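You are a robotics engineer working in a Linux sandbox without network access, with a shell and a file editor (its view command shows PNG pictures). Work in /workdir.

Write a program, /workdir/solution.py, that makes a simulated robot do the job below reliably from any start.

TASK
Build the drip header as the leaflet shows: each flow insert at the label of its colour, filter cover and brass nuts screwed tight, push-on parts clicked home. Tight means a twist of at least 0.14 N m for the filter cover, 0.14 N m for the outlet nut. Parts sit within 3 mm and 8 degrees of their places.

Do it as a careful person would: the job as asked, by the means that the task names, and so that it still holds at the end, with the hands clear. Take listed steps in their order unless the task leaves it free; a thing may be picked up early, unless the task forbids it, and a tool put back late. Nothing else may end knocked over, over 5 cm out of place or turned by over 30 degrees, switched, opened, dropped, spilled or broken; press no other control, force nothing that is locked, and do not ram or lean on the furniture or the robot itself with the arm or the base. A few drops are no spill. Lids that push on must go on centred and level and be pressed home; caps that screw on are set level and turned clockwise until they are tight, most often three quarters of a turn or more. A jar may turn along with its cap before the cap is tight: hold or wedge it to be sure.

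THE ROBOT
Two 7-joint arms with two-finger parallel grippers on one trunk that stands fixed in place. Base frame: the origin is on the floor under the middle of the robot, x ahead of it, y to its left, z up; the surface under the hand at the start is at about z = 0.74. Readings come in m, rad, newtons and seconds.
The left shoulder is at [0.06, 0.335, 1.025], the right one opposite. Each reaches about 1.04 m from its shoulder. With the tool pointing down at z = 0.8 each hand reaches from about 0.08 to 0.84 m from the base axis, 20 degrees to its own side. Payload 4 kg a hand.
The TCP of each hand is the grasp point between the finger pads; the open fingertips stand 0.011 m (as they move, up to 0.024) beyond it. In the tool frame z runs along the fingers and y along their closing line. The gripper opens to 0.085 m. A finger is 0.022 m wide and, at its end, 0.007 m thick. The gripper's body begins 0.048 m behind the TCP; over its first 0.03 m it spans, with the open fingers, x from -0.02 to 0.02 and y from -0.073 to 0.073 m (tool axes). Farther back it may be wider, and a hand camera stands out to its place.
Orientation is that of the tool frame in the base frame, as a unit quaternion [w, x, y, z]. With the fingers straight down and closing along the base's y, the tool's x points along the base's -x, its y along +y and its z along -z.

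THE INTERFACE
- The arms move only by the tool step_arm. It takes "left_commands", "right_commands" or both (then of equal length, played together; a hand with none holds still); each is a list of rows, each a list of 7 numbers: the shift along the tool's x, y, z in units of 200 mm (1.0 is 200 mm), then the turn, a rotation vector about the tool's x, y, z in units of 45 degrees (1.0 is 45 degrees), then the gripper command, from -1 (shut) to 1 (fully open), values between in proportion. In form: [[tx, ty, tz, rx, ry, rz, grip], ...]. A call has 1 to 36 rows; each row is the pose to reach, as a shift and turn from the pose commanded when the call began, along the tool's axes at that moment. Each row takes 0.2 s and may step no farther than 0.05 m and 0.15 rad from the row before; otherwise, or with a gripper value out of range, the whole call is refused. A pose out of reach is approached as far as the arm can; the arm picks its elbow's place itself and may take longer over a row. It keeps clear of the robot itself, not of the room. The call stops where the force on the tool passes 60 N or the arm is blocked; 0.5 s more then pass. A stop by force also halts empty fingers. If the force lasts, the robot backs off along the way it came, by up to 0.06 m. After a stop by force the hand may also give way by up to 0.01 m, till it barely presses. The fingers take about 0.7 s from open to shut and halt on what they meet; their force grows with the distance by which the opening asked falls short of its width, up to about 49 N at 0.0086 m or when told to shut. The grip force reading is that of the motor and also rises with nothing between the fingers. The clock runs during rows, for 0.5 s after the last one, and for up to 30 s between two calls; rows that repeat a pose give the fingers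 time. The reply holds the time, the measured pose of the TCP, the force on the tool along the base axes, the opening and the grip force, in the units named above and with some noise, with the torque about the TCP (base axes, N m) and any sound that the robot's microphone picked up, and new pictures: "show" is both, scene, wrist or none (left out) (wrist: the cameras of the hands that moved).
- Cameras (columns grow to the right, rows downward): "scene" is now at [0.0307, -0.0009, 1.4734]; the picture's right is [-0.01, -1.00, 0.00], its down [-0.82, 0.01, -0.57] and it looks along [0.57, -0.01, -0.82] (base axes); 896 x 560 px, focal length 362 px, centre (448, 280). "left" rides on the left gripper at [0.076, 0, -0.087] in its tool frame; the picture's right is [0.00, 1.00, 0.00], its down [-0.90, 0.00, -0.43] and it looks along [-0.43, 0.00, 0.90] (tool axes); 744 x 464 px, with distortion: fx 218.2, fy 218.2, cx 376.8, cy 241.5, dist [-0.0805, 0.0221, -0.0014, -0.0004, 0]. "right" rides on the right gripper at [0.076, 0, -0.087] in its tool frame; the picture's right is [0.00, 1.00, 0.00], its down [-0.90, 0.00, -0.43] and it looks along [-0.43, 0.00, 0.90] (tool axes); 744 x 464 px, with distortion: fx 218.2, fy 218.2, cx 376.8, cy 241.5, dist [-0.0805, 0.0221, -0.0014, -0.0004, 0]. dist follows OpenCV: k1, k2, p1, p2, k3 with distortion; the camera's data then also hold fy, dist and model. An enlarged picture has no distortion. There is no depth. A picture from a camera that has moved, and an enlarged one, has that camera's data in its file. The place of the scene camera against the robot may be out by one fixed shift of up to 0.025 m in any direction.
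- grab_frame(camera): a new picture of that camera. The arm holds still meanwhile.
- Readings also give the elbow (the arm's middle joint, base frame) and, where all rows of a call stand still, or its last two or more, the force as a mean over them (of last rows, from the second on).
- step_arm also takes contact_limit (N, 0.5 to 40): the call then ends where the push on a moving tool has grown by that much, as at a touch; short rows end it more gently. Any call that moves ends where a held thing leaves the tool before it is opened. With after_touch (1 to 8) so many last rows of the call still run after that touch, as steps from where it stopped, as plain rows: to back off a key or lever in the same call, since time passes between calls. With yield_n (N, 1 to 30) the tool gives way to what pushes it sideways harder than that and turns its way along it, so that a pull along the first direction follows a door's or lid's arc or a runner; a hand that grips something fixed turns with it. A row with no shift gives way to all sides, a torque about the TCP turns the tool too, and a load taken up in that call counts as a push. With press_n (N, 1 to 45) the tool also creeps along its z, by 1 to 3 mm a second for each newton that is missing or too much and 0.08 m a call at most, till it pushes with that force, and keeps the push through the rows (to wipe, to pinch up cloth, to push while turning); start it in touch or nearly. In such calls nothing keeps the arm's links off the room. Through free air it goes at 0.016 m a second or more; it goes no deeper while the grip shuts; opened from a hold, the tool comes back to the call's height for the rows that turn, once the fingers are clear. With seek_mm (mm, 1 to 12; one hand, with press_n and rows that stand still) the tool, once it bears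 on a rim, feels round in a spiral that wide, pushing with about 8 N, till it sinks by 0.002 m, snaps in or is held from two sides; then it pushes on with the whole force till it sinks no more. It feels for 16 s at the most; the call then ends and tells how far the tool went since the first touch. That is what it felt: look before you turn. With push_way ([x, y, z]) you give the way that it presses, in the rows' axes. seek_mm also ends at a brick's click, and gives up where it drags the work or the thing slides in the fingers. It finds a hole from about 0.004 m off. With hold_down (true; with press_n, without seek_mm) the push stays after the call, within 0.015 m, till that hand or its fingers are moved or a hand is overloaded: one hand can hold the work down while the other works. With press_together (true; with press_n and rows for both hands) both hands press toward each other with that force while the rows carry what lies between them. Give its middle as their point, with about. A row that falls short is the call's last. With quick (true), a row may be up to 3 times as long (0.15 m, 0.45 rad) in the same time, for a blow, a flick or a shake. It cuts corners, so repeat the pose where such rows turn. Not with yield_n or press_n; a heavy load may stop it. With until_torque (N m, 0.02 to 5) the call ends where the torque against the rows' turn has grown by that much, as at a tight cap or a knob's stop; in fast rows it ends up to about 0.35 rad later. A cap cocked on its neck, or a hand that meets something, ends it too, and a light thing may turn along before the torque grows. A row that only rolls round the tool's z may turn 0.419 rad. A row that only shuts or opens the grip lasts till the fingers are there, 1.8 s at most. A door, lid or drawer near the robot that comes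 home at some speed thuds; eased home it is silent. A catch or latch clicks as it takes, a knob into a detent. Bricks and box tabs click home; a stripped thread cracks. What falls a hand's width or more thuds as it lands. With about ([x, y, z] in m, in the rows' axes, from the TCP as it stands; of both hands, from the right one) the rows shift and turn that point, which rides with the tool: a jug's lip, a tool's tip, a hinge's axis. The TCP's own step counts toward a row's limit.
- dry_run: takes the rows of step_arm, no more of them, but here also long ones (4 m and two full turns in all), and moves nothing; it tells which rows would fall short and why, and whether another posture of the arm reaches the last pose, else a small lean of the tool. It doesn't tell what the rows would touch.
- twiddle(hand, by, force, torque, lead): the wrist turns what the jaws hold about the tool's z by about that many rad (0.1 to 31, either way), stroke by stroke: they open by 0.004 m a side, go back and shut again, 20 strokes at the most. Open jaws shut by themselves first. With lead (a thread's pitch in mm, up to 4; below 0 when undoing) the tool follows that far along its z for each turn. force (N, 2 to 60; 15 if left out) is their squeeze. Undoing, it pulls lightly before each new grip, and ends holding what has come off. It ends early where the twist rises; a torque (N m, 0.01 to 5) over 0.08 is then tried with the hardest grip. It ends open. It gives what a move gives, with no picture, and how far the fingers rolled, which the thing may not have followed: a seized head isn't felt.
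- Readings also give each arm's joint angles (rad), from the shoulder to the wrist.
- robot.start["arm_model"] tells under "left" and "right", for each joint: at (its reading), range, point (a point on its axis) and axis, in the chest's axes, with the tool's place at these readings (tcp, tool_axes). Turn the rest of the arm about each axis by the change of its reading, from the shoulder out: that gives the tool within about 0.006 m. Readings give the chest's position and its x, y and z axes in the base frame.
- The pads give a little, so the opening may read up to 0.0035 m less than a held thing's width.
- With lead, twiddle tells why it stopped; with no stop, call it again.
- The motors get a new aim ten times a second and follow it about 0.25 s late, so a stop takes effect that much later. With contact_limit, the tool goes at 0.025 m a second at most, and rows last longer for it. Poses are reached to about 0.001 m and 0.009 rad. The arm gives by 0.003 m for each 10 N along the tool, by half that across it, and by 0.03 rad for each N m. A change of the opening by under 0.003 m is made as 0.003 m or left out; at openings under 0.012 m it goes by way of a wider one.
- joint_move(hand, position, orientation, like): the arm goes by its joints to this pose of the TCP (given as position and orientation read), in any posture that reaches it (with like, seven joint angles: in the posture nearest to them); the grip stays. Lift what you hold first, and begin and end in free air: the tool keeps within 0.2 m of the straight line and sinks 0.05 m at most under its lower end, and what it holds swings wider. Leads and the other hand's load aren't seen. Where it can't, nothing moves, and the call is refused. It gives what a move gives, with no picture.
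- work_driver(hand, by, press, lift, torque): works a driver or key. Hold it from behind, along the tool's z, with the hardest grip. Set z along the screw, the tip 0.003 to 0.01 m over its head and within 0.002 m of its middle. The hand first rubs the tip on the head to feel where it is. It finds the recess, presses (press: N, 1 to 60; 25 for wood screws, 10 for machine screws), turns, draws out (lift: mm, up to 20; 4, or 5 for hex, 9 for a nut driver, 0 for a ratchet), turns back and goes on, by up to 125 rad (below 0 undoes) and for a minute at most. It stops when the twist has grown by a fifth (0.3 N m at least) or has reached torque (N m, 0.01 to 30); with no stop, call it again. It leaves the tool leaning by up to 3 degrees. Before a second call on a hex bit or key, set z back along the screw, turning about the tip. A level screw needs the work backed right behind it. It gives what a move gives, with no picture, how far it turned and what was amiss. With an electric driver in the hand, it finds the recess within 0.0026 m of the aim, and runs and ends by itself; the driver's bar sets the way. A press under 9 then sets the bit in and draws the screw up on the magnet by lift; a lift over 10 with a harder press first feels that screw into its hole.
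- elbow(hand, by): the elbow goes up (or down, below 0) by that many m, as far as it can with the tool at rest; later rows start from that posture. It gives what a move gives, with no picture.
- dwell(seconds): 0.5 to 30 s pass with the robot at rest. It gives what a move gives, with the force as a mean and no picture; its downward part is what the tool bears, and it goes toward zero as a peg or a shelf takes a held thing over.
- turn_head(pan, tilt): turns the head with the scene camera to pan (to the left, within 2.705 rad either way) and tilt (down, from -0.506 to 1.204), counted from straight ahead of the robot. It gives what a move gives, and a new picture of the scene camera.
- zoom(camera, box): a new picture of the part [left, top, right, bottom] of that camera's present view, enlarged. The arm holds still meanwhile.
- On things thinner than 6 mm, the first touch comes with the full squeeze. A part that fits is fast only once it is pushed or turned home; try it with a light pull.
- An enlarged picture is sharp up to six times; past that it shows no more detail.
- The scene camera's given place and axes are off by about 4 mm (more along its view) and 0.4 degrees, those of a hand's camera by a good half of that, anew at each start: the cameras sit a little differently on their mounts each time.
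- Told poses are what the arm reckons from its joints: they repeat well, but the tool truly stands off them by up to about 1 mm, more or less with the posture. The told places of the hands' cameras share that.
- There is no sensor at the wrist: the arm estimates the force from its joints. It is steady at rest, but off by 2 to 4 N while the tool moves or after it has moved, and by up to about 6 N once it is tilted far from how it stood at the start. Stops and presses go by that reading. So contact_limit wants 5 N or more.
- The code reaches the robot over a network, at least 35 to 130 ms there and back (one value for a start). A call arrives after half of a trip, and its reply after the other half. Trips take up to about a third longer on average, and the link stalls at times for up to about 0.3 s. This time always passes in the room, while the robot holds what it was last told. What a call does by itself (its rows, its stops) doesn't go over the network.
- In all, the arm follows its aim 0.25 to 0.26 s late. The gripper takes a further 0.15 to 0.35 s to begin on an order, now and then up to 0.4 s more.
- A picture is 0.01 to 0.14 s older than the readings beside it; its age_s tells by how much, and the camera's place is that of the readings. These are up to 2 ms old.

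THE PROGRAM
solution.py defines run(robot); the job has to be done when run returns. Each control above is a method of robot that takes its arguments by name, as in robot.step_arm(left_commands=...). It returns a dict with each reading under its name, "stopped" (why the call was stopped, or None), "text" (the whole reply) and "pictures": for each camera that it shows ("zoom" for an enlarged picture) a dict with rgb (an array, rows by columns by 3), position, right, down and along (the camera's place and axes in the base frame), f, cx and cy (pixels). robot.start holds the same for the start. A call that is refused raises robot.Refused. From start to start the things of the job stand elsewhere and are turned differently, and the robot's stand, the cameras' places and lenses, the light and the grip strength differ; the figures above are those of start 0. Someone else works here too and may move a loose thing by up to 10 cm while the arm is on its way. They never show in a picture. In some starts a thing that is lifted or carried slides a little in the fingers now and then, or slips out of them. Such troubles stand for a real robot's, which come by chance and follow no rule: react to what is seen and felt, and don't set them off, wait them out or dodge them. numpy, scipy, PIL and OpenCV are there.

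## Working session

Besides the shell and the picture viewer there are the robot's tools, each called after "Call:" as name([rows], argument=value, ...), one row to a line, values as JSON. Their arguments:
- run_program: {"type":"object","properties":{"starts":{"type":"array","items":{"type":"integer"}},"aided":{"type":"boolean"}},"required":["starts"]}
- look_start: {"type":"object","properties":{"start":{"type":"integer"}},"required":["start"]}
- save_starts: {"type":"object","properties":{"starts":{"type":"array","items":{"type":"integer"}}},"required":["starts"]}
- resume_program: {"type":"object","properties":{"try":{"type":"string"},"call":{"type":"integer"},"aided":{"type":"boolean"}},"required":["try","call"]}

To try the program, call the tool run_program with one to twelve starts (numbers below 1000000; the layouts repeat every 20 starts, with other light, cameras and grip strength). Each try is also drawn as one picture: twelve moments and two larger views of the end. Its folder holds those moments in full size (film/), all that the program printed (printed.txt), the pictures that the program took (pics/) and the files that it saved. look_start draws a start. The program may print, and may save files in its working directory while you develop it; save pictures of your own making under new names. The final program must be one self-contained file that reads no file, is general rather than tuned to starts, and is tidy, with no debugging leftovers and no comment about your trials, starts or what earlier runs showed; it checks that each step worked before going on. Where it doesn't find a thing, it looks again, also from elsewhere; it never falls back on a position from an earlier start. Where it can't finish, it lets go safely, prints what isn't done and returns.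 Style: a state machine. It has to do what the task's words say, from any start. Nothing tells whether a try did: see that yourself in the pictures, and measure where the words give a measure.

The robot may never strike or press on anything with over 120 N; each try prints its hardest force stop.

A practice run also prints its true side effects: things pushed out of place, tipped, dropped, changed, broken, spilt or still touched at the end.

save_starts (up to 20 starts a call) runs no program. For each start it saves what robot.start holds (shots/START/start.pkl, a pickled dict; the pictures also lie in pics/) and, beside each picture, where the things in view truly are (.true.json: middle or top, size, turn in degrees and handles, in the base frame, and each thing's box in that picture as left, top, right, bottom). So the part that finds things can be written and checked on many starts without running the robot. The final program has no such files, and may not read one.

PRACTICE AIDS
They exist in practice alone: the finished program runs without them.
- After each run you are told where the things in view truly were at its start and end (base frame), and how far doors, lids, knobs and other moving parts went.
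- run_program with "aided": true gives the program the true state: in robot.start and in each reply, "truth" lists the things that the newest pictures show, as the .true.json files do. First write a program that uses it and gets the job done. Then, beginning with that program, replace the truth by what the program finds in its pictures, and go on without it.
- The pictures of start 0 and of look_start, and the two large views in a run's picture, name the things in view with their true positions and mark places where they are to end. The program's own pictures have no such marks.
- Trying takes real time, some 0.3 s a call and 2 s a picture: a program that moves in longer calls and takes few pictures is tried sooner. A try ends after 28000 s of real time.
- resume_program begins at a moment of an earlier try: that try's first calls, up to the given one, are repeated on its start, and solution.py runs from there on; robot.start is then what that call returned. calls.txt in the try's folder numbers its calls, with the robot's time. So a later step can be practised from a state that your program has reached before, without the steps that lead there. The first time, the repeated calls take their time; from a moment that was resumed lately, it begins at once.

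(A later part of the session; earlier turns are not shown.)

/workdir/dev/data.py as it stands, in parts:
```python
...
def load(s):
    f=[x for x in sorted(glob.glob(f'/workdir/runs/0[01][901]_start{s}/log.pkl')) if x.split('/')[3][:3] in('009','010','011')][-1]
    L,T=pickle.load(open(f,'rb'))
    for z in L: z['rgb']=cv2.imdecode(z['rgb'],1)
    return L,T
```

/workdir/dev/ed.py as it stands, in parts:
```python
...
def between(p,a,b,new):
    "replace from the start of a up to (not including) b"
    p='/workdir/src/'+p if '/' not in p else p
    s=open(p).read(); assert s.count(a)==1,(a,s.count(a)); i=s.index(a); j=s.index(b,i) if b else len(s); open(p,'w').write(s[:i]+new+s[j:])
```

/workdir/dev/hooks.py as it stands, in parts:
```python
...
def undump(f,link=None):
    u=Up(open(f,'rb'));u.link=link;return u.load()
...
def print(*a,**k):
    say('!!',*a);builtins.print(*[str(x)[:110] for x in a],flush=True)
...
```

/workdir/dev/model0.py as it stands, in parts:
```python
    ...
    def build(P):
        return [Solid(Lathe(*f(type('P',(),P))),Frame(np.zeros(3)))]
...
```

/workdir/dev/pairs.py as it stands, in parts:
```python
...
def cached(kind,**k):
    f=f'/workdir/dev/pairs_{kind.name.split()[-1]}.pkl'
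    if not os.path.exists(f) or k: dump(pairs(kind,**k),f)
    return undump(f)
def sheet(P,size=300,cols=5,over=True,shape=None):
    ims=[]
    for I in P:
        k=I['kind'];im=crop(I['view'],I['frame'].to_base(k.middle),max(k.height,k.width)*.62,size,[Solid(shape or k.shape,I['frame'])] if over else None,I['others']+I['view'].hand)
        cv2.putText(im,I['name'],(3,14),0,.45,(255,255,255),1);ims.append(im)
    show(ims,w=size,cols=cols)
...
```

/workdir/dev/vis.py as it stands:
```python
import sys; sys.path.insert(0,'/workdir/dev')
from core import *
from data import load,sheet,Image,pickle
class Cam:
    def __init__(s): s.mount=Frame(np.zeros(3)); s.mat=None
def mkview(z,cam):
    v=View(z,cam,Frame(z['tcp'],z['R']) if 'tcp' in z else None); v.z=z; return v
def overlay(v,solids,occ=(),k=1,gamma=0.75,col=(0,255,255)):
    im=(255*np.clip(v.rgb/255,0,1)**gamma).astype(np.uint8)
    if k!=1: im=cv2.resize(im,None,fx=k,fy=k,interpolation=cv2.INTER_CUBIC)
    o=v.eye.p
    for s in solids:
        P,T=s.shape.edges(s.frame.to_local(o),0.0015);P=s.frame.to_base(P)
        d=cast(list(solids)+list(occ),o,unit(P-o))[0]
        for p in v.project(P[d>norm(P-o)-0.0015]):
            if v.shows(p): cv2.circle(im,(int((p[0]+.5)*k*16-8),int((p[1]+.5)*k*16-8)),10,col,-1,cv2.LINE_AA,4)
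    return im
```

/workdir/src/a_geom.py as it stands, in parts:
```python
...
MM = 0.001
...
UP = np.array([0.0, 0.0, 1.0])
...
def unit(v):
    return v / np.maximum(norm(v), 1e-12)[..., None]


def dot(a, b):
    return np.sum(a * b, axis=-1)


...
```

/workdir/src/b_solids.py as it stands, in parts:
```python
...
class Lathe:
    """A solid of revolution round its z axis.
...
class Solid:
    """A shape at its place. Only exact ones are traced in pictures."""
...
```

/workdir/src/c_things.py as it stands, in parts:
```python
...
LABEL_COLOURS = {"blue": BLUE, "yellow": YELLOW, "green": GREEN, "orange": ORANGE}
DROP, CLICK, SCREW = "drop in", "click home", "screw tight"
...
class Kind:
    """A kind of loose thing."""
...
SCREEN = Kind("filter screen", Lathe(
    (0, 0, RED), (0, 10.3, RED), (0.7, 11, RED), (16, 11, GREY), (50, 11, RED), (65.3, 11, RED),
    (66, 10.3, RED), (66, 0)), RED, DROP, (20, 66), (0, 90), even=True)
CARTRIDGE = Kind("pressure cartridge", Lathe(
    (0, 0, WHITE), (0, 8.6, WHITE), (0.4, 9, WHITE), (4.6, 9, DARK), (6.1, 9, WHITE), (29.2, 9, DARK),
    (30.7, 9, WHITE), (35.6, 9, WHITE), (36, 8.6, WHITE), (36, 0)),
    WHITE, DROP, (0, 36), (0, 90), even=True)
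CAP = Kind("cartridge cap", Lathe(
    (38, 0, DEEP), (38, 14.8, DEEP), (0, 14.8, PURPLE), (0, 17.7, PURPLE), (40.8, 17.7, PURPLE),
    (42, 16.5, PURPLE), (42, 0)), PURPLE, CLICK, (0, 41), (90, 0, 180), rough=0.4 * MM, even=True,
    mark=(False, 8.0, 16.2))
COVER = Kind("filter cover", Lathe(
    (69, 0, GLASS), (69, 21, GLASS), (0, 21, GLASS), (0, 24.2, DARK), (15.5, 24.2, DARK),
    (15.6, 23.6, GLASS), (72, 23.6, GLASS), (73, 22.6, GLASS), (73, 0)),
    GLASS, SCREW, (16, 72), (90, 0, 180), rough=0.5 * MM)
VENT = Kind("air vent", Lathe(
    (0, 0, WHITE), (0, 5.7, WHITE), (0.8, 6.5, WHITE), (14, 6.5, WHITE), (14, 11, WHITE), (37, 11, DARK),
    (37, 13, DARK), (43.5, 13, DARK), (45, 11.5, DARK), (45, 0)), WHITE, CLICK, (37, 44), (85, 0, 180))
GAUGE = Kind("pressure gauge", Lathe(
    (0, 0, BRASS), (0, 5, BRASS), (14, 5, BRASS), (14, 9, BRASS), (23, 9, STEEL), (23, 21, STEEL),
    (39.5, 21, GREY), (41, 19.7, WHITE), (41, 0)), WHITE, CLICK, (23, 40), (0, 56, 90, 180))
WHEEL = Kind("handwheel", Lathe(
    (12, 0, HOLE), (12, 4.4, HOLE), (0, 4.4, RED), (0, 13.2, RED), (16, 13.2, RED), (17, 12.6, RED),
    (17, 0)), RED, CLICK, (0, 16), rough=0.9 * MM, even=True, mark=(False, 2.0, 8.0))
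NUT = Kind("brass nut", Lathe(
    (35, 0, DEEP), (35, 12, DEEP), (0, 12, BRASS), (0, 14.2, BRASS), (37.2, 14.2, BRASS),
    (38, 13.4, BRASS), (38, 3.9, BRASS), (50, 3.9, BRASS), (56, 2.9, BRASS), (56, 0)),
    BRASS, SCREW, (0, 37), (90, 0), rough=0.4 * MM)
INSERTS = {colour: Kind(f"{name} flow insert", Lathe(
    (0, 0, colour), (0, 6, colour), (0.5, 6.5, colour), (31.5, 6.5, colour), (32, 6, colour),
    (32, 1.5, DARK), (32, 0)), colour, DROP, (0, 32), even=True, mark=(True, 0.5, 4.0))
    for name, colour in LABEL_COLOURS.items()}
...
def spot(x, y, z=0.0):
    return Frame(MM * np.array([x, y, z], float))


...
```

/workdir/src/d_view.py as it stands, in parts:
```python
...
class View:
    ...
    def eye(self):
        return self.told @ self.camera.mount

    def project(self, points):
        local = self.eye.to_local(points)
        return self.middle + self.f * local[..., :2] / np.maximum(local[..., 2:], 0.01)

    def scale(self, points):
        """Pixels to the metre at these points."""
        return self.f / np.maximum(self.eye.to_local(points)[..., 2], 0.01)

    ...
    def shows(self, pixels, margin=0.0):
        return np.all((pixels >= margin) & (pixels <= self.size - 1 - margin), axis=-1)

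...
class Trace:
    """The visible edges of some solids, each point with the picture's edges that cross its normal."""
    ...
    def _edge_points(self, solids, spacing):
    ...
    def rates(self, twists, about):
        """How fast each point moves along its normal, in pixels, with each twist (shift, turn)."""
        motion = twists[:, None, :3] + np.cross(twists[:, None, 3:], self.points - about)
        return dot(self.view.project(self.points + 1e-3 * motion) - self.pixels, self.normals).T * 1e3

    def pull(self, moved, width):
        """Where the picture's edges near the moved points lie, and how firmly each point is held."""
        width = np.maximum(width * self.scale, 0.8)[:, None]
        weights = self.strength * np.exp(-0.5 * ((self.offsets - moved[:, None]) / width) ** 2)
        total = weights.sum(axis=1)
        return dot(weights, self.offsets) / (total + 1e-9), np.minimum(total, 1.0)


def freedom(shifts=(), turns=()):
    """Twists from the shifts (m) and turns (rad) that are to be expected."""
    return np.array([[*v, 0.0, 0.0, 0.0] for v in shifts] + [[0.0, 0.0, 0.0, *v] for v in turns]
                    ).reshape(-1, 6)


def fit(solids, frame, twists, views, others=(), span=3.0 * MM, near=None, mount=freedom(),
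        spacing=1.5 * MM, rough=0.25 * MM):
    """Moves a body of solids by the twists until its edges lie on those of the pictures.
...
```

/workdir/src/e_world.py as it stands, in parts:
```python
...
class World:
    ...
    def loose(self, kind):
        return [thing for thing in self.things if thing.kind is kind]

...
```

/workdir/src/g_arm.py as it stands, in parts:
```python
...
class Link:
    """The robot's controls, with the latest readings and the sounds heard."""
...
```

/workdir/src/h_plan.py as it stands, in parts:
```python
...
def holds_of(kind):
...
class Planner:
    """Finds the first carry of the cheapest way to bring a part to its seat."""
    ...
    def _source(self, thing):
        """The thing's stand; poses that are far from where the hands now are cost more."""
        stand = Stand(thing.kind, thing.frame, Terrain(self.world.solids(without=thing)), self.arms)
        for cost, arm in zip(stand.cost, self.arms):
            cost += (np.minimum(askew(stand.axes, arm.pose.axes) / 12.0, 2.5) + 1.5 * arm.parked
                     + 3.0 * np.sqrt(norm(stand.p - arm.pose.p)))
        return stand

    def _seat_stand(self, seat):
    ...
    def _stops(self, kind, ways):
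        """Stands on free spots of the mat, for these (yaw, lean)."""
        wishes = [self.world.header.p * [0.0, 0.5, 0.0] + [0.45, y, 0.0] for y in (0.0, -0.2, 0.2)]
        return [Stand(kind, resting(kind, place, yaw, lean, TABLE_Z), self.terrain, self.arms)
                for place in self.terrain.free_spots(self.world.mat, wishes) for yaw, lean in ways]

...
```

View /workdir/dev/o.png

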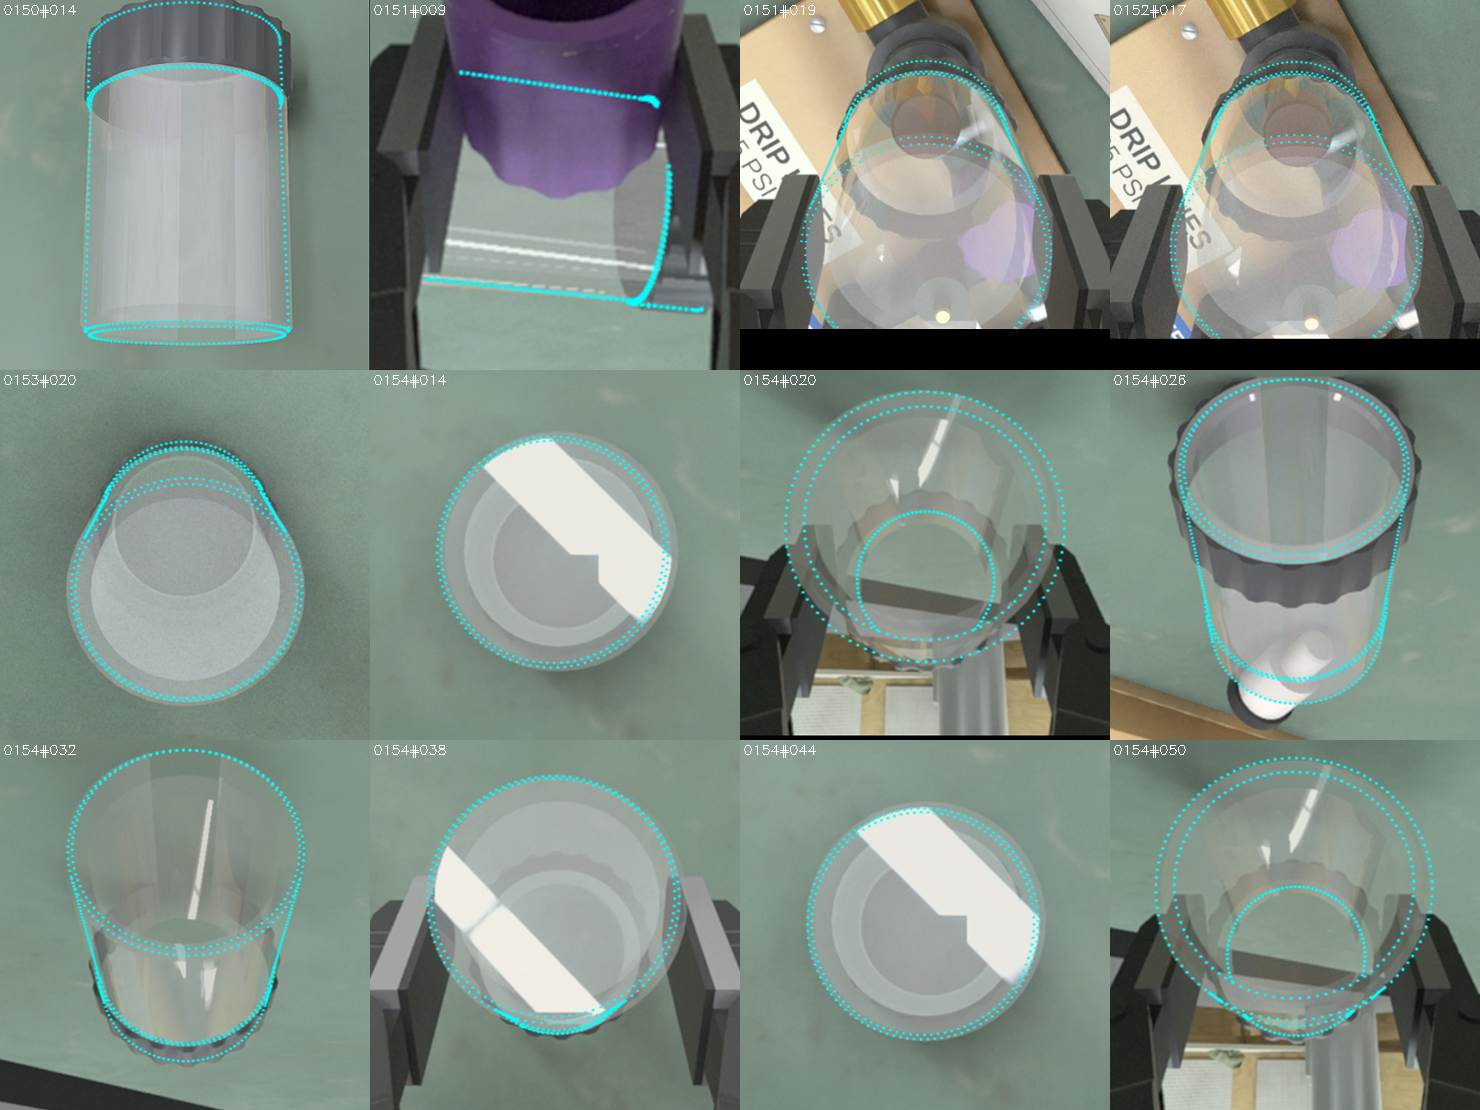

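```bash
cd /workdir/dev && export OMP_NUM_THREADS=1 OPENBLAS_NUM_THREADS=1; cat > ba2.py <<'E'
from pairs import *
def model_ba(build,P,free,items,iters=4,spacing=1.5*MM,spans=(3,2,1.5,1.5),prior=3.0,sd=.45*MM):
    P=dict(P); P0=dict(P)
    for it in range(iters):
        S=build(P); SS=[build({**P,k:P[k]+1e-3}) for k in free]
        A=np.eye(len(free))/prior**2; b=-np.array([P[k]-P0[k] for k in free])/prior**2; qs=[];rs=[]
        for I in items:
            v=I['view'];pl=[Solid(S,I['frame'])]; t=Trace(v,pl,I['others'],spans[it]*MM,spacing)
            if len(t.points)<20: continue
            base=t._edge_points(pl,spacing)[0]; keep=v.shows(v.project(base),3.0); J=[]
            for S2 in SS:
                p2=t._edge_points([Solid(S2,I['frame'])],spacing)[0]
                J.append(dot(v.project(p2[keep][t.source])-t.pixels,t.normals)*1e3 if len(p2)==len(base) else np.zeros(len(t.points)))
            J=np.array(J).T; K=t.rates(freedom(sd*np.eye(3)),t.points.mean(0))
            tg,h=t.pull(np.zeros(len(J)),spans[it]*MM/2.5); qs.append(np.mean(h[t.telling]>.25) if t.telling.any() else 0); h=h/(0.25*MM*t.scale.mean())**2/8
            rs.append(np.sqrt((h*(tg/t.scale/MM)**2).sum()/(h.sum()+1e-9)))
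            KK=np.linalg.inv((K.T*h)@K+np.eye(K.shape[1])); JK=(J.T*h)@K
            A+=(J.T*h)@J-JK@KK@JK.T; b+=(J.T*h)@tg-JK@KK@((K.T*h)@tg)
        d=np.linalg.solve(A,b)
        for k,x in zip(free,d): P[k]+=x
        print(it,'q',np.round(np.percentile(qs,[5,50]),2),'rms',round(np.mean(rs),2),'step',np.abs(d).max().round(2),flush=True)
    s=np.sqrt(np.diag(np.linalg.inv(A)))
    print(' '.join(f"{k}={P[k]:.2f}"+('?' if x>0.15 else '') for k,x in zip(free,s)))
    return P
def bias(items,shape=None,rough=None,z=0):
    """fit from the true pose; errors away from the camera, sideways, up"""
    R={}
    for I in items:
        if 3<I['tilt']<177: continue
        k=I['kind'];v=I['view'];f0=I['frame']
        f,q=fit([Solid(shape or k.shape,spot(0,0))],f0,freedom([(.004,0,0),(0,.004,0)]+[z*UP]*(z>0)),[v],I['others'],3*MM,spacing=1.2*MM,rough=rough or k.rough)
        a=unit((f0.p-v.eye.p)*[1,1,0]);e=(f.p-f0.p)/MM
        if q>.2: R.setdefault('held' if I['held'] else 'mat' if I['onmat'] else 'other',[]).append([e@a,e@np.cross(UP,a),e[2],q])
    for k,r in R.items(): print(f'   {k:6s}',len(r),np.mean(r,0),'sd',np.std(r,0),'qmin %.2f'%np.min(r,0)[3])
E
python3 - <<'E'
from ba2 import *
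I=cached(WHEEL)[::2]
b=lambda P:Lathe((12,0,HOLE),(12,4.4,HOLE),(0,4.4,RED),(0,P['r'],RED),(P['s'],P['r'],RED),(17,P['t'],RED),(17,0))
bias(I);bias(I,z=.004)
P=model_ba(b,dict(r=12.8,s=14,t=11.3),['r','s','t'],I,spans=(3,3,3,3));bias(I,b(P));bias(I,b(P),z=.004)
I=cached(COVER)
b=lambda P:Lathe((69,0,GLASS),(69,P['i'],GLASS),(0,P['i'],GLASS),(0,P['b'],DARK),(P['s'],P['b'],DARK),(P['s'],P['r'],GLASS),(P['h'],P['r'],GLASS),(P['h'],0))
bias(I)
P=model_ba(b,dict(r=24.4,s=15.5,b=25.2,i=21,h=73),['r','s','b','i','h'],I);bias(I,b(P));bias(I,b(P),z=.004)
E
```

```text
   mat    35 [-0.72 -0.1   0.    0.81] sd [1.1  0.62 0.   0.07] qmin 0.70
   other  76 [-0.77  0.05  0.    0.85] sd [1.03 0.65 0.   0.12] qmin 0.39
   held   10 [-1.41 -0.22  0.    0.8 ] sd [0.8  0.6  0.   0.05] qmin 0.72
   mat    35 [ 0.98 -0.12 -2.59  0.85] sd [1.6  0.65 1.54 0.07] qmin 0.74
   other  75 [ 1.07  0.09 -2.2   0.9 ] sd [1.51 0.66 1.52 0.14] qmin 0.42
   held   10 [ 3.85 -0.22 -6.65  0.96] sd [0.76 0.65 0.98 0.01] qmin 0.94
0 q [0.63 0.98] rms 0.67 step 0.75
1 q [0.59 0.99] rms 0.66 step 0.27
2 q [0.6  0.97] rms 0.65 step 0.3
3 q [0.6  0.97] rms 0.65 step 0.26
r=13.23 s=12.42 t=11.58
   mat    33 [-0.19 -0.24  0.    0.89] sd [0.68 0.56 0.   0.07] qmin 0.70
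   other  79 [0.39 0.05 0.   0.92] sd [0.8  0.76 0.   0.16] qmin 0.21
   held   10 [-0.12 -0.24  0.    0.9 ] sd [0.79 0.53 0.   0.04] qmin 0.84
   mat    33 [-0.25 -0.25  0.19  0.89] sd [0.82 0.57 0.9  0.08] qmin 0.67
   other  78 [-0.09  0.05  0.59  0.92] sd [0.81 0.76 0.79 0.16] qmin 0.21
   held   10 [ 1.53 -0.28 -2.35  0.96] sd [0.63 0.58 0.46 0.03] qmin 0.92
   held   24 [-0.91  0.01  0.    0.53] sd [0.99 0.72 0.   0.08] qmin 0.41
   mat    14 [-0.52 -0.11  0.    0.46] sd [0.69 0.48 0.   0.03] qmin 0.39
   other  5 [-0.13 -0.07  0.    0.38] sd [0.44 0.71 0.   0.04] qmin 0.33
0 q [0.37 0.76] rms 0.52 step 0.44
1 q [0.26 0.67] rms 0.44 step 0.27
2 q [0.17 0.54] rms 0.38 step 0.21
3 q [0.16 0.53] rms 0.38 step 0.13
r=24.43 s=15.67 b=24.91 i=21.05 h=71.94
   held   24 [-0.46 -0.07  0.    0.66] sd [0.57 0.63 0.   0.1 ] qmin 0.42
   mat    14 [-0.27 -0.46  0.    0.94] sd [0.38 0.53 0.   0.08] qmin 0.77
   other  5 [-0.4  -0.24  0.    0.39] sd [0.35 0.63 0.   0.06] qmin 0.31
   held   24 [-0.16 -0.07 -0.85  0.68] sd [0.66 0.66 0.72 0.1 ] qmin 0.49
   mat    14 [-0.28 -0.46  0.19  0.94] sd [0.36 0.53 0.16 0.08] qmin 0.76
   other  5 [ 0.77 -0.22 -1.35  0.4 ] sd [0.45 0.64 0.26 0.08] qmin 0.30
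```

```bash
cd /workdir/dev && export OMP_NUM_THREADS=1 OPENBLAS_NUM_THREADS=1; python3 - <<'E'
from pairs import *
P=cached(VENT);Q=cached(GAUGE);sheet(P[::max(len(P)//8,1)][:8]+Q[::len(Q)//4][:4],size=370,cols=4)
E
```

```text
(no output)
```

View /workdir/dev/o.png

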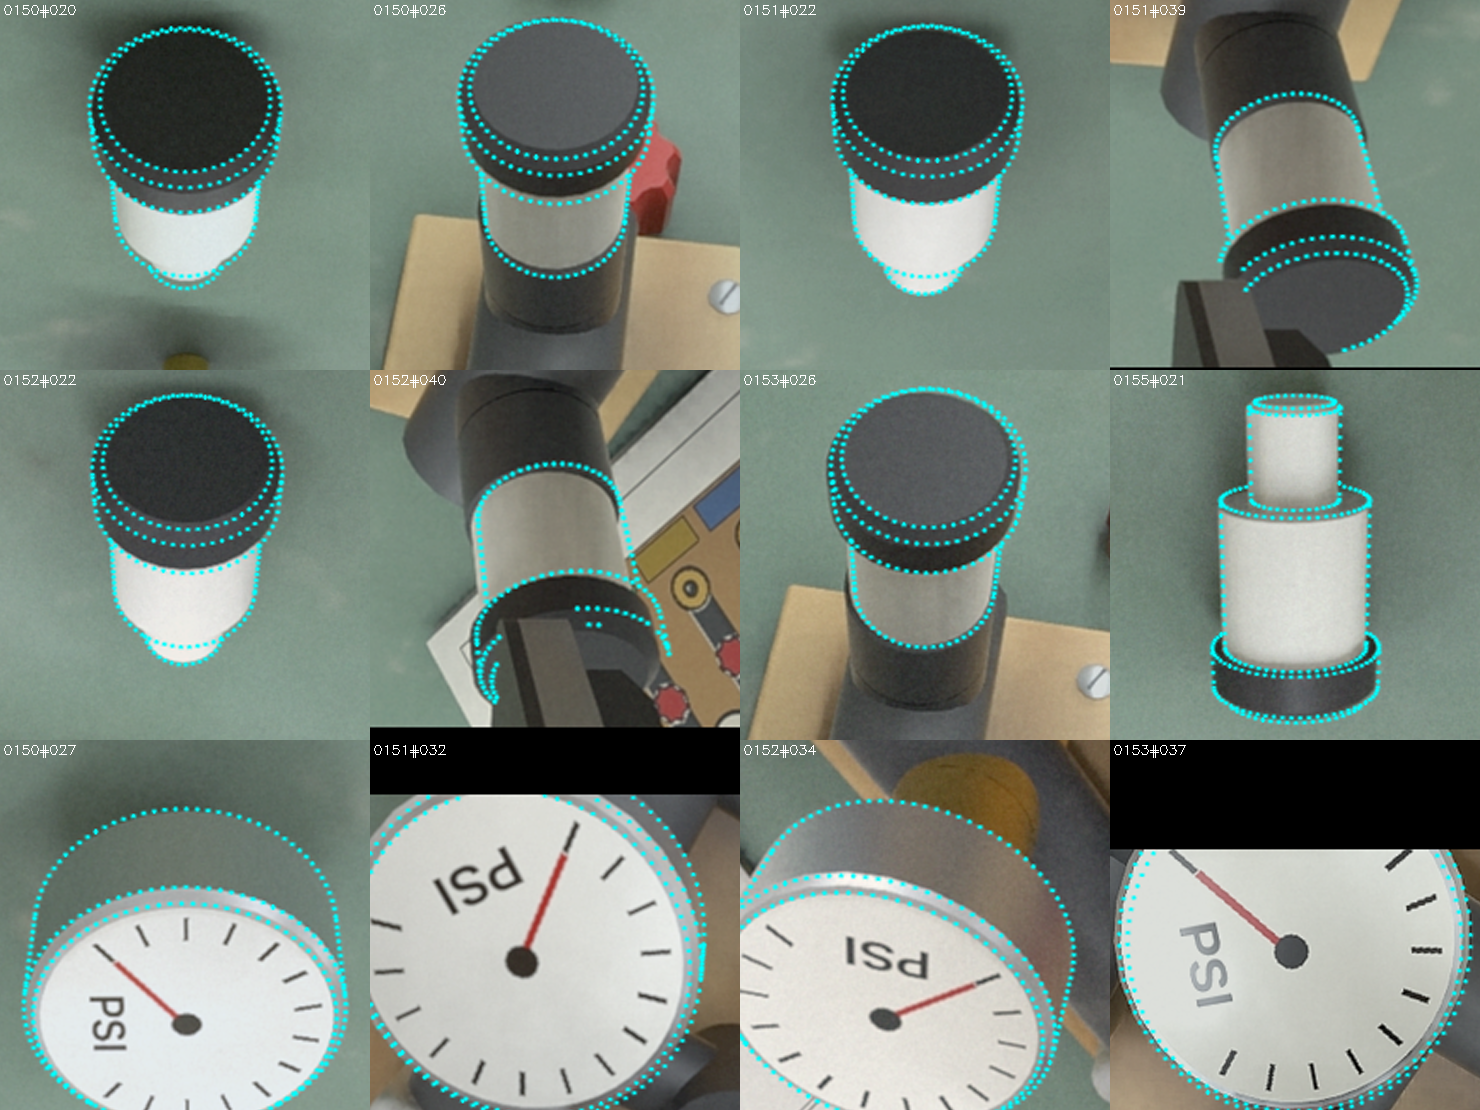

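```bash
cd /workdir/dev && export OMP_NUM_THREADS=1 OPENBLAS_NUM_THREADS=1; python3 - <<'E' | grep -v "^[012] q"
from ba2 import *
def go(k,b,P,I=None):
    I=I or cached(k);print('==',k.name);bias(I,z=.004)
    P=model_ba(b,P,list(P),I,spans=(2,1.5,1.2,1.2))
    if 'insert' not in k.name: bias(I,b(P));bias(I,b(P),z=.004)
go(VENT,lambda P:Lathe((0,0,WHITE),(0,P['a']-.8,WHITE),(.8,P['a'],WHITE),(P['s'],P['a'],WHITE),(P['s'],P['r'],WHITE),(P['t'],P['r'],DARK),(P['t'],P['b'],DARK),(P['u'],P['b'],DARK),(P['h'],P['c'],DARK),(P['h'],0)),dict(a=6.5,s=14,r=11,t=37,b=13,u=43.5,c=11.5,h=45))
go(GAUGE,lambda P:Lathe((0,0,BRASS),(0,5,BRASS),(14,5,BRASS),(14,9,BRASS),(P['s'],9,STEEL),(P['s'],P['r'],STEEL),(P['t'],P['r'],GREY),(P['h'],P['c'],WHITE),(P['h'],0)),dict(s=23,r=21,t=39.5,c=19.7,h=41))
go(SCREEN,lambda P:Lathe((0,0,RED),(0,P['c'],RED),(.7,P['r'],RED),(P['s'],P['r'],GREY),(66-P['s'],P['r'],RED),(65.3,P['r'],RED),(66,P['c'],RED),(66,0)),dict(r=11,c=10.3,s=16))
go(CARTRIDGE,lambda P:Lathe((0,0,WHITE),(0,P['c'],WHITE),(.4,P['r'],WHITE),(P['a'],P['r'],DARK),(P['b'],P['r'],WHITE),(P['d'],P['r'],DARK),(P['e'],P['r'],WHITE),(35.6,P['r'],WHITE),(36,P['c'],WHITE),(36,0)),dict(r=9,c=8.6,a=4.6,b=6.1,d=29.2,e=30.7))
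go(NUT,lambda P:Lathe((35,0,DEEP),(35,12,DEEP),(0,12,BRASS),(0,P['r'],BRASS),(P['s'],P['r'],BRASS),(P['t'],P['c'],BRASS),(P['t'],P['a'],BRASS),(50,P['a'],BRASS),(P['h'],P['b'],BRASS),(P['h'],0)),dict(r=14.2,s=37.2,t=38,c=13.4,a=3.9,b=2.9,h=56))
go(CAP,lambda P:Lathe((38,0,DEEP),(38,14.8,DEEP),(0,14.8,PURPLE),(0,P['r'],PURPLE),(P['s'],P['r'],PURPLE),(42,P['c'],PURPLE),(42,0)),dict(r=17.7,s=40.8,c=16.5))
I=[i for i in cached(INSERTS[BLUE]) if i['kind'] is INSERTS[BLUE]]
go(INSERTS[BLUE],lambda P:Lathe((0,0,BLUE),(0,P['c'],BLUE),(.5,P['r'],BLUE),(31.5,P['r'],BLUE),(32,P['c'],BLUE),(32,P['m'],DARK),(32,0)),dict(r=6.5,c=6,m=1.5),I)
E
```

```text
== air vent
   held   5 [ 0.6   0.31 -1.59  0.76] sd [0.49 0.61 1.   0.14] qmin 0.50
   other  10 [ 1.29  0.04 -0.76  0.97] sd [0.62 0.7  0.83 0.03] qmin 0.91
3 q [0.5  0.79] rms 0.33 step 0.08
a=6.43 s=14.97 r=11.01 t=37.05 b=12.88 u=42.94 c=11.37 h=44.85
   held   5 [0.19 0.3  0.   0.75] sd [0.73 0.59 0.   0.16] qmin 0.44
   other  10 [0.56 0.05 0.   0.98] sd [0.44 0.69 0.   0.02] qmin 0.95
   held   5 [0.06 0.3  0.05 0.79] sd [0.44 0.59 0.45 0.12] qmin 0.57
   other  10 [0.22 0.04 0.37 0.98] sd [0.43 0.69 0.33 0.02] qmin 0.95
== pressure gauge
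   mat    5 [ 1.18  0.29 -0.92  0.59] sd [1.03 0.3  0.92 0.04] qmin 0.53
   held   4 [ 0.96 -0.28 -0.53  0.43] sd [0.97 0.44 0.67 0.13] qmin 0.26
   other  40 [ 0.84 -0.16  0.01  0.49] sd [1.05 0.59 0.71 0.12] qmin 0.26
3 q [0.26 0.58] rms 0.29 step 0.11
s=23.96 r=20.80 t=40.00 c=19.90 h=41.29
   mat    5 [-0.    0.44  0.    0.68] sd [0.46 0.28 0.   0.11] qmin 0.48
   held   4 [-0.29 -0.34  0.    0.41] sd [0.17 0.67 0.   0.07] qmin 0.32
   other  40 [ 0.03 -0.14  0.    0.53] sd [0.52 0.61 0.   0.17] qmin 0.24
   mat    5 [0.18 0.4  0.03 0.68] sd [0.59 0.25 0.61 0.1 ] qmin 0.50
   held   4 [ 1.03 -0.41 -1.51  0.46] sd [0.79 0.55 0.66 0.12] qmin 0.32
   other  40 [-0.31 -0.13  0.58  0.55] sd [0.57 0.59 0.44 0.16] qmin 0.27
== filter screen
   mat    6 [ 0.64 -0.1  -1.37  0.98] sd [0.66 0.39 0.07 0.01] qmin 0.97
   held   6 [ 0.89  0.13 -1.11  0.81] sd [0.33 0.49 0.37 0.09] qmin 0.66
   other  29 [ 0.83  0.05 -0.93  0.81] sd [0.7  0.4  0.43 0.2 ] qmin 0.22
3 q [0.01 0.82] rms 0.29 step 0.03
r=10.81 c=10.53 s=16.11
   mat    6 [ 0.02 -0.09  0.    0.97] sd [0.69 0.38 0.   0.01] qmin 0.96
   held   6 [-0.01  0.14  0.    0.78] sd [0.54 0.44 0.   0.08] qmin 0.65
   other  28 [-0.15  0.08  0.    0.83] sd [0.37 0.39 0.   0.19] qmin 0.22
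   mat    6 [-0.18 -0.1   0.56  0.99] sd [0.65 0.38 0.31 0.01] qmin 0.97
   held   6 [ 0.4   0.12 -0.6   0.79] sd [0.3  0.48 0.53 0.08] qmin 0.63
   other  28 [-0.26  0.07  0.21  0.83] sd [0.44 0.39 0.46 0.19] qmin 0.21
== pressure cartridge
   mat    6 [ 0.4   0.01 -0.53  0.82] sd [0.54 0.3  0.8  0.14] qmin 0.62
   held   8 [ 0.23 -0.04 -0.91  0.63] sd [0.69 0.62 0.86 0.06] qmin 0.56
   other  8 [ 0.3  -0.1  -0.67  0.79] sd [0.36 0.5  0.33 0.14] qmin 0.56
3 q [0.   0.53] rms 0.3 step 0.09
r=8.92 c=8.73 a=5.24? b=5.95? d=29.58? e=30.66?
   mat    6 [0.12 0.01 0.   0.93] sd [0.27 0.29 0.   0.04] qmin 0.88
   held   8 [-0.43 -0.07  0.    0.63] sd [0.44 0.61 0.   0.1 ] qmin 0.51
   other  8 [-0.36 -0.11  0.    0.84] sd [0.46 0.5  0.   0.13] qmin 0.61
   mat    6 [0.11 0.01 0.47 0.93] sd [0.58 0.29 1.53 0.04] qmin 0.85
   held   8 [ 0.09 -0.03 -0.76  0.65] sd [0.71 0.62 1.01 0.09] qmin 0.51
   other  8 [-0.7  -0.11  0.59  0.83] sd [0.39 0.5  0.72 0.13] qmin 0.60
== brass nut
   held   18 [ 0.46 -0.04 -1.44  0.77] sd [0.92 0.67 1.04 0.11] qmin 0.40
   mat    12 [-0.17 -0.04 -1.53  0.9 ] sd [0.7  0.6  1.05 0.15] qmin 0.41
   other  18 [-0.08 -0.13 -0.38  0.87] sd [0.49 0.58 0.51 0.08] qmin 0.69
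3 q [0.41 0.71] rms 0.33 step 0.1
r=14.25 s=36.37 t=38.00? c=13.05 a=4.10 b=2.84 h=56.00?
   held   18 [-0.3  -0.04  0.    0.76] sd [0.56 0.66 0.   0.14] qmin 0.42
   mat    12 [-0.62 -0.03  0.    0.86] sd [0.46 0.61 0.   0.15] qmin 0.39
   other  18 [ 0.03 -0.13  0.    0.9 ] sd [0.48 0.58 0.   0.07] qmin 0.72
   held   18 [ 0.22 -0.05 -0.7   0.8 ] sd [0.77 0.65 0.78 0.12] qmin 0.42
   mat    12 [-0.09 -0.02 -0.86  0.9 ] sd [0.72 0.6  0.67 0.16] qmin 0.37
   other  18 [-0.1  -0.13  0.16  0.89] sd [0.51 0.58 0.55 0.07] qmin 0.69
== cartridge cap
   held   12 [-0.23 -0.04 -0.54  0.91] sd [0.41 0.5  0.68 0.06] qmin 0.85
   other  27 [-0.22 -0.02 -0.12  0.86] sd [0.76 0.48 0.54 0.21] qmin 0.28
3 q [0.26 0.74] rms 0.33 step 0.04
r=17.68 s=40.54 c=16.68
   held   12 [-0.3  -0.04  0.    0.91] sd [0.37 0.52 0.   0.05] qmin 0.85
   other  27 [-0.28 -0.02  0.    0.86] sd [0.58 0.48 0.   0.2 ] qmin 0.36
   held   12 [-0.29 -0.03 -0.15  0.92] sd [0.43 0.5  0.76 0.05] qmin 0.87
   other  27 [-0.18 -0.04 -0.11  0.89] sd [0.99 0.48 0.76 0.17] qmin 0.36
== blue flow insert
   mat    13 [ 0.21 -0.02 -1.37  0.98] sd [0.55 0.3  0.43 0.06] qmin 0.76
   held   12 [ 0.81  0.01 -1.84  0.74] sd [0.87 0.23 0.68 0.05] qmin 0.67
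   other  10 [ 0.83  0.22 -1.38  0.97] sd [0.52 0.41 0.58 0.04] qmin 0.91
3 q [0.   0.82] rms 0.33 step 0.02
r=6.31 c=6.12 m=1.47
```

```bash
cd /workdir/dev && export OMP_NUM_THREADS=1 OPENBLAS_NUM_THREADS=1; cat ed.py; cat core.py | head -20; cat plan.py; python3 - <<'E'
from ed import *
between('c_things.py','SCREEN = Kind(','RACKS = (','''SCREEN = Kind("filter screen", Lathe(
    (0, 0, RED), (0, 10.5, RED), (0.7, 10.8, RED), (16, 10.8, GREY), (50, 10.8, RED),
    (65.3, 10.8, RED), (66, 10.5, RED), (66, 0)), RED, DROP, (20, 66), (0, 90), even=True)
CARTRIDGE = Kind("pressure cartridge", Lathe(
    (0, 0, WHITE), (0, 8.7, WHITE), (0.4, 8.9, WHITE), (4.8, 8.9, DARK), (6.1, 8.9, WHITE),
    (29.4, 8.9, DARK), (30.7, 8.9, WHITE), (35.6, 8.9, WHITE), (36, 8.7, WHITE), (36, 0)),
    WHITE, DROP, (0, 36), (0, 90), even=True)
CAP = Kind("cartridge cap", Lathe(
    (38, 0, DEEP), (38, 14.8, DEEP), (0, 14.8, PURPLE), (0, 17.7, PURPLE), (40.5, 17.7, PURPLE),
    (42, 16.7, PURPLE), (42, 0)), PURPLE, CLICK, (0, 41), (90, 0, 180), rough=0.4 * MM, even=True,
    mark=(False, 8.0, 16.2))
COVER = Kind("filter cover", Lathe(
    (69, 0, GLASS), (69, 21, GLASS), (0, 21, GLASS), (0, 24.9, DARK), (15.7, 24.9, DARK),
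    (15.7, 24.4, GLASS), (72.2, 24.4, GLASS), (72.2, 0)),
    GLASS, SCREW, (16, 72), (90, 0, 180), rough=0.5 * MM)
VENT = Kind("air vent", Lathe(
    (0, 0, WHITE), (0, 5.6, WHITE), (0.8, 6.4, WHITE), (15, 6.4, WHITE), (15, 11, WHITE),
    (37, 11, DARK), (37, 12.9, DARK), (43, 12.9, DARK), (44.9, 11.4, DARK), (44.9, 0)),
    WHITE, CLICK, (37, 44), (85, 0, 180))
GAUGE = Kind("pressure gauge", Lathe(
    (0, 0, BRASS), (0, 5, BRASS), (14, 5, BRASS), (14, 9, BRASS), (24, 9, STEEL), (24, 20.8, STEEL),
    (40, 20.8, GREY), (41.2, 19.9, WHITE), (41.2, 0)), WHITE, CLICK, (24, 40), (0, 56, 90, 180))
WHEEL = Kind("handwheel", Lathe(
    (12, 0, HOLE), (12, 4.4, HOLE), (0, 4.4, RED), (0, 13.2, RED), (12.4, 13.2, RED), (17, 11.6, RED),
    (17, 0)), RED, CLICK, (0, 15), rough=0.9 * MM, even=True, mark=(False, 2.0, 8.0))
NUT = Kind("brass nut", Lathe(
    (35, 0, DEEP), (35, 12, DEEP), (0, 12, BRASS), (0, 14.2, BRASS), (36.4, 14.2, BRASS),
    (38, 13.1, BRASS), (38, 4.1, BRASS), (50, 4.1, BRASS), (56, 2.9, BRASS), (56, 0)),
    BRASS, SCREW, (0, 37), (90, 0), rough=0.4 * MM)
INSERTS = {colour: Kind(f"{name} flow insert", Lathe(
    (0, 0, colour), (0, 6.1, colour), (0.5, 6.3, colour), (31.5, 6.3, colour), (32, 6.1, colour),
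    (32, 1.5, DARK), (32, 0)), colour, DROP, (0, 32), even=True, mark=(True, 0.5, 4.0))
    for name, colour in LABEL_COLOURS.items()}
''')
E
grep -n "RACKS = " ../src/c_things.py
```

```text
def sub(p,a,b):
    p='/workdir/src/'+p if '/' not in p else p
    s=open(p).read(); assert s.count(a)==1,(p,a,s.count(a)); open(p,'w').write(s.replace(a,b))
def between(p,a,b,new):
    "replace from the start of a up to (not including) b"
    p='/workdir/src/'+p if '/' not in p else p
    s=open(p).read(); assert s.count(a)==1,(a,s.count(a)); i=s.index(a); j=s.index(b,i) if b else len(s); open(p,'w').write(s[:i]+new+s[j:])
import glob as _g
for _f in sorted(_g.glob('/workdir/src/[a-z]_*.py')): exec(compile(open(_f).read(),_f,'exec'))
from det2 import *
class Rob:
    def __init__(s,n): s.start=pickle.load(open(f'/workdir/shots/{n}/start.pkl','rb'))
def arms_for(s):
    L=Link(Rob(s));A=[Arm(L,h) for h in HANDS]
    for a in A: setpose(a,a.rest_pose);a.parked=True
    return A
def setpose(a,P):
    x,y,z,w=Rotation.from_matrix(P.axes).as_quat();a.link.last={**a.link.last,a.name+'_position':P.p,a.name+'_orientation':[w,x,y,z]};a.aim=P
def desc(a,P):
    return f"({P.p[0]:.3f},{P.p[1]:.3f},{P.p[2]:.3f}) spin {np.degrees(a._polar(P)[6]):.0f} tilt {np.degrees(np.arctan2(P.axes[2,0],-P.axes[2,2])):.0f} roll {angle(P.axes[:,1],UP)-90:.0f} st {a.most_strain([P]):.2f}"
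if __name__=='__main__':
  V=os.environ.get('V') if (os:=__import__('os')) else 0
  for s in map(int,sys.argv[1:]):
    W=world(s);A=arms_for(s);t0=time.time();out=[];worst=0
    for seat in W.seats:
        tag=''
        for n in range(6):
            t1=time.time();P=Planner(W,A);c=P.carry_for(seat,W.loose(seat.kind)) or P.carry_aside(W.loose(seat.kind))
            if not c: tag+='X';break
            a=c.arm;T=Terrain(W.solids(c.thing));pts=np.vstack([hand_points(c.thing.kind.width),c.held.to_base(c.thing.kind.shape.skin)])
            st=a.most_strain(a.route(c.take.raised(.05),P.terrain,hand_points(c.thing.kind.width)));setpose(a,c.take.raised(.03))
            st=max(st,a.most_strain(a.route(c.put.raised(.04),T,pts)));setpose(a,c.put.raised(.04));a.parked=False;worst=max(worst,st)
            for b in A:
                if b is not a: setpose(b,b.rest_pose);b.parked=True
            slant=np.degrees(np.arctan2(c.held.z[0],-c.held.z[2]))
            if V: print(seat.kind.name,a.name,c.thing.kind.name,f'slant {slant:.0f}',desc(a,c.take),'->',desc(a,c.put),c.stroke,'route %.2f'%st,'%.1fs'%(time.time()-t1))
            bs=[max([b for b in(1,2,4,7) if T.room([Q],hand_points(c.thing.kind.width),b)[0]>.0017],default=0) for Q in(c.take,c.put)]
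            c.thing.frame=c.put@c.held
            tag+=a.name[0]+('F' if c.seat else 'S' if c.thing.lean<1 else 'L')+('!' if c.thing.kind is not seat.kind else '')+(f'{slant:.0f}' if c.seat and abs(slant)>1 else '')+(f'/{c.stroke:.0f}' if c.stroke else '')+(f'b{min(bs)}' if min(bs)<4 else '')
            if c.seat: W.things.remove(c.thing);break
        seat.done=True;out.append(tag)
    print(s,W.header.p[:2].round(3),' '.join(out),'route %.2f'%worst,'%.0fs'%(time.time()-t0),flush=True)
77:RACKS = (Kind("long rack", Block((-89.5, -20, 0), (89.5, 20, 19.7), WOOD), WOOD, leans=(),
```

```bash
cd /workdir/dev && export OMP_NUM_THREADS=1 OPENBLAS_NUM_THREADS=1; cat >> dbg.py <<'E'
class Rob:
    def __init__(s,run): s.start=pickle.load(open(f'/workdir/runs/{run}/start.pkl','rb'))
def setpose(a,P):
    x,y,z,w=Rotation.from_matrix(P.axes).as_quat();a.link.last={**a.link.last,a.name+'_position':P.p+a.offset,a.name+'_orientation':[w,x,y,z]};a.aim=P
def state(run,name):
    L=Link(Rob(run));job,n=undump(glob.glob(f'/workdir/runs/{run}/s{name}*.pkl')[0],L)
    for a in job.arms: setpose(a,a.aim)
    return job
E
python3 - <<'E'
from dbg import *
job=state('015_start5','0474_plan');W=job.world
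P=Planner(W,job.arms);t=W.loose(WHEEL);print([(x.middle,x.lean) for x in t])
H=holds_of(WHEEL);sl=np.degrees(np.arctan2(H.axes[:,0,2],-H.axes[:,2,2])).round()
print(Counter(sl))
def tab(S,name):
    c=S.cost.min(axis=(0,2))+H.cost
    print(name,{int(s):round(float(c[sl==s].min()),0) for s in np.unique(sl) if np.isfinite(c[sl==s].min())})
tab(P._source(t[0]),'src');tab(P._seat_stand(job.seat),'seat')
for S in P._stops(WHEEL,[(0,0),(135,90),(180,90),(225,90)]): tab(S,f'{S.frame.p} {S.frame.z}')
E
```

```text
[(array([ 0.42, -0.23,  0.75]), np.float64(180.0))]
Counter({np.float64(-10.0): 14, np.float64(10.0): 14, np.float64(-20.0): 13, np.float64(20.0): 13, np.float64(-110.0): 12, np.float64(-90.0): 12, np.float64(-70.0): 12, np.float64(70.0): 12, np.float64(90.0): 12, np.float64(110.0): 12, np.float64(-145.0): 11, np.float64(-130.0): 11, np.float64(-55.0): 11, np.float64(-50.0): 11, np.float64(-45.0): 11, np.float64(-40.0): 11, np.float64(-35.0): 11, np.float64(-30.0): 11, np.float64(30.0): 11, np.float64(35.0): 11, np.float64(40.0): 11, np.float64(45.0): 11, np.float64(50.0): 11, np.float64(55.0): 11, np.float64(130.0): 11, np.float64(145.0): 11, np.float64(0.0): 7, np.float64(180.0): 7})
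src {}
seat {-55: 15.0, -50: 11.0, -45: 11.0, -40: 10.0, -35: 8.0, -30: 7.0, -20: 5.0, -10: 4.0, 0: 2.0, 10: 4.0, 20: 5.0, 30: 7.0, 35: 8.0, 40: 8.0, 45: 11.0, 50: 11.0, 55: 15.0}
[ 0.51 -0.03  0.74] [0. 0. 1.] {-45: 11.0, -40: 9.0, -35: 9.0, -30: 8.0, -20: 7.0, -10: 5.0, 0: 3.0, 10: 5.0, 20: 7.0, 30: 8.0, 35: 10.0, 40: 11.0, 45: 11.0, 50: 11.0, 55: 14.0}
[ 0.51 -0.04  0.75] [-0.71  0.71  0.  ] {-130: 4.0, -110: 2.0, -90: 0.0, -70: 2.0, -55: 6.0, 55: 6.0, 70: 2.0, 90: 0.0, 110: 3.0, 130: 6.0}
[ 0.51 -0.03  0.75] [-1.  0.  0.] {-110: 2.0, -90: 0.0, -70: 7.0, 70: 7.0, 90: 7.0}
[ 0.51 -0.03  0.75] [-0.71 -0.71  0.  ] {-110: 2.0, -90: 0.0, -70: 3.0, 70: 3.0, 90: 0.0, 110: 2.0, 130: 5.0}
[ 0.46 -0.14  0.74] [0. 0. 1.] {-45: 9.0, -40: 9.0, -35: 9.0, -30: 8.0, -20: 7.0, -10: 5.0, 0: 5.0, 10: 5.0, 20: 7.0, 30: 8.0, 35: 9.0, 40: 10.0, 45: 10.0, 50: 10.0, 55: 10.0}
[ 0.47 -0.15  0.75] [-0.71  0.71  0.  ] {-130: 5.0, -110: 2.0, -90: 2.0, -70: 3.0, 45: 6.0, 50: 6.0, 55: 5.0, 70: 3.0, 90: 2.0, 110: 4.0}
[ 0.47 -0.14  0.75] [-1.  0.  0.] {-130: 5.0, -110: 2.0, -90: 2.0, 90: 2.0, 110: 4.0}
[ 0.47 -0.14  0.75] [-0.71 -0.71  0.  ] {-130: 4.0, -110: 2.0, -90: 2.0, 90: 2.0, 110: 2.0, 130: 4.0, 145: 6.0}
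[0.42 0.24 0.74] [0. 0. 1.] {-45: 9.0, -40: 9.0, -35: 9.0, -30: 8.0, -20: 7.0, -10: 5.0, 10: 7.0, 20: 8.0, 30: 9.0, 35: 9.0, 40: 9.0, 45: 11.0, 50: 13.0}
[0.42 0.23 0.75] [-0.71  0.71  0.  ] {-130: 5.0, -110: 2.0, 110: 3.0, 130: 4.0}
[0.42 0.24 0.75] [-1.  0.  0.] {-130: 4.0, -110: 2.0}
[0.42 0.25 0.75] [-0.71 -0.71  0.  ] {-130: 4.0, -110: 2.0}
```

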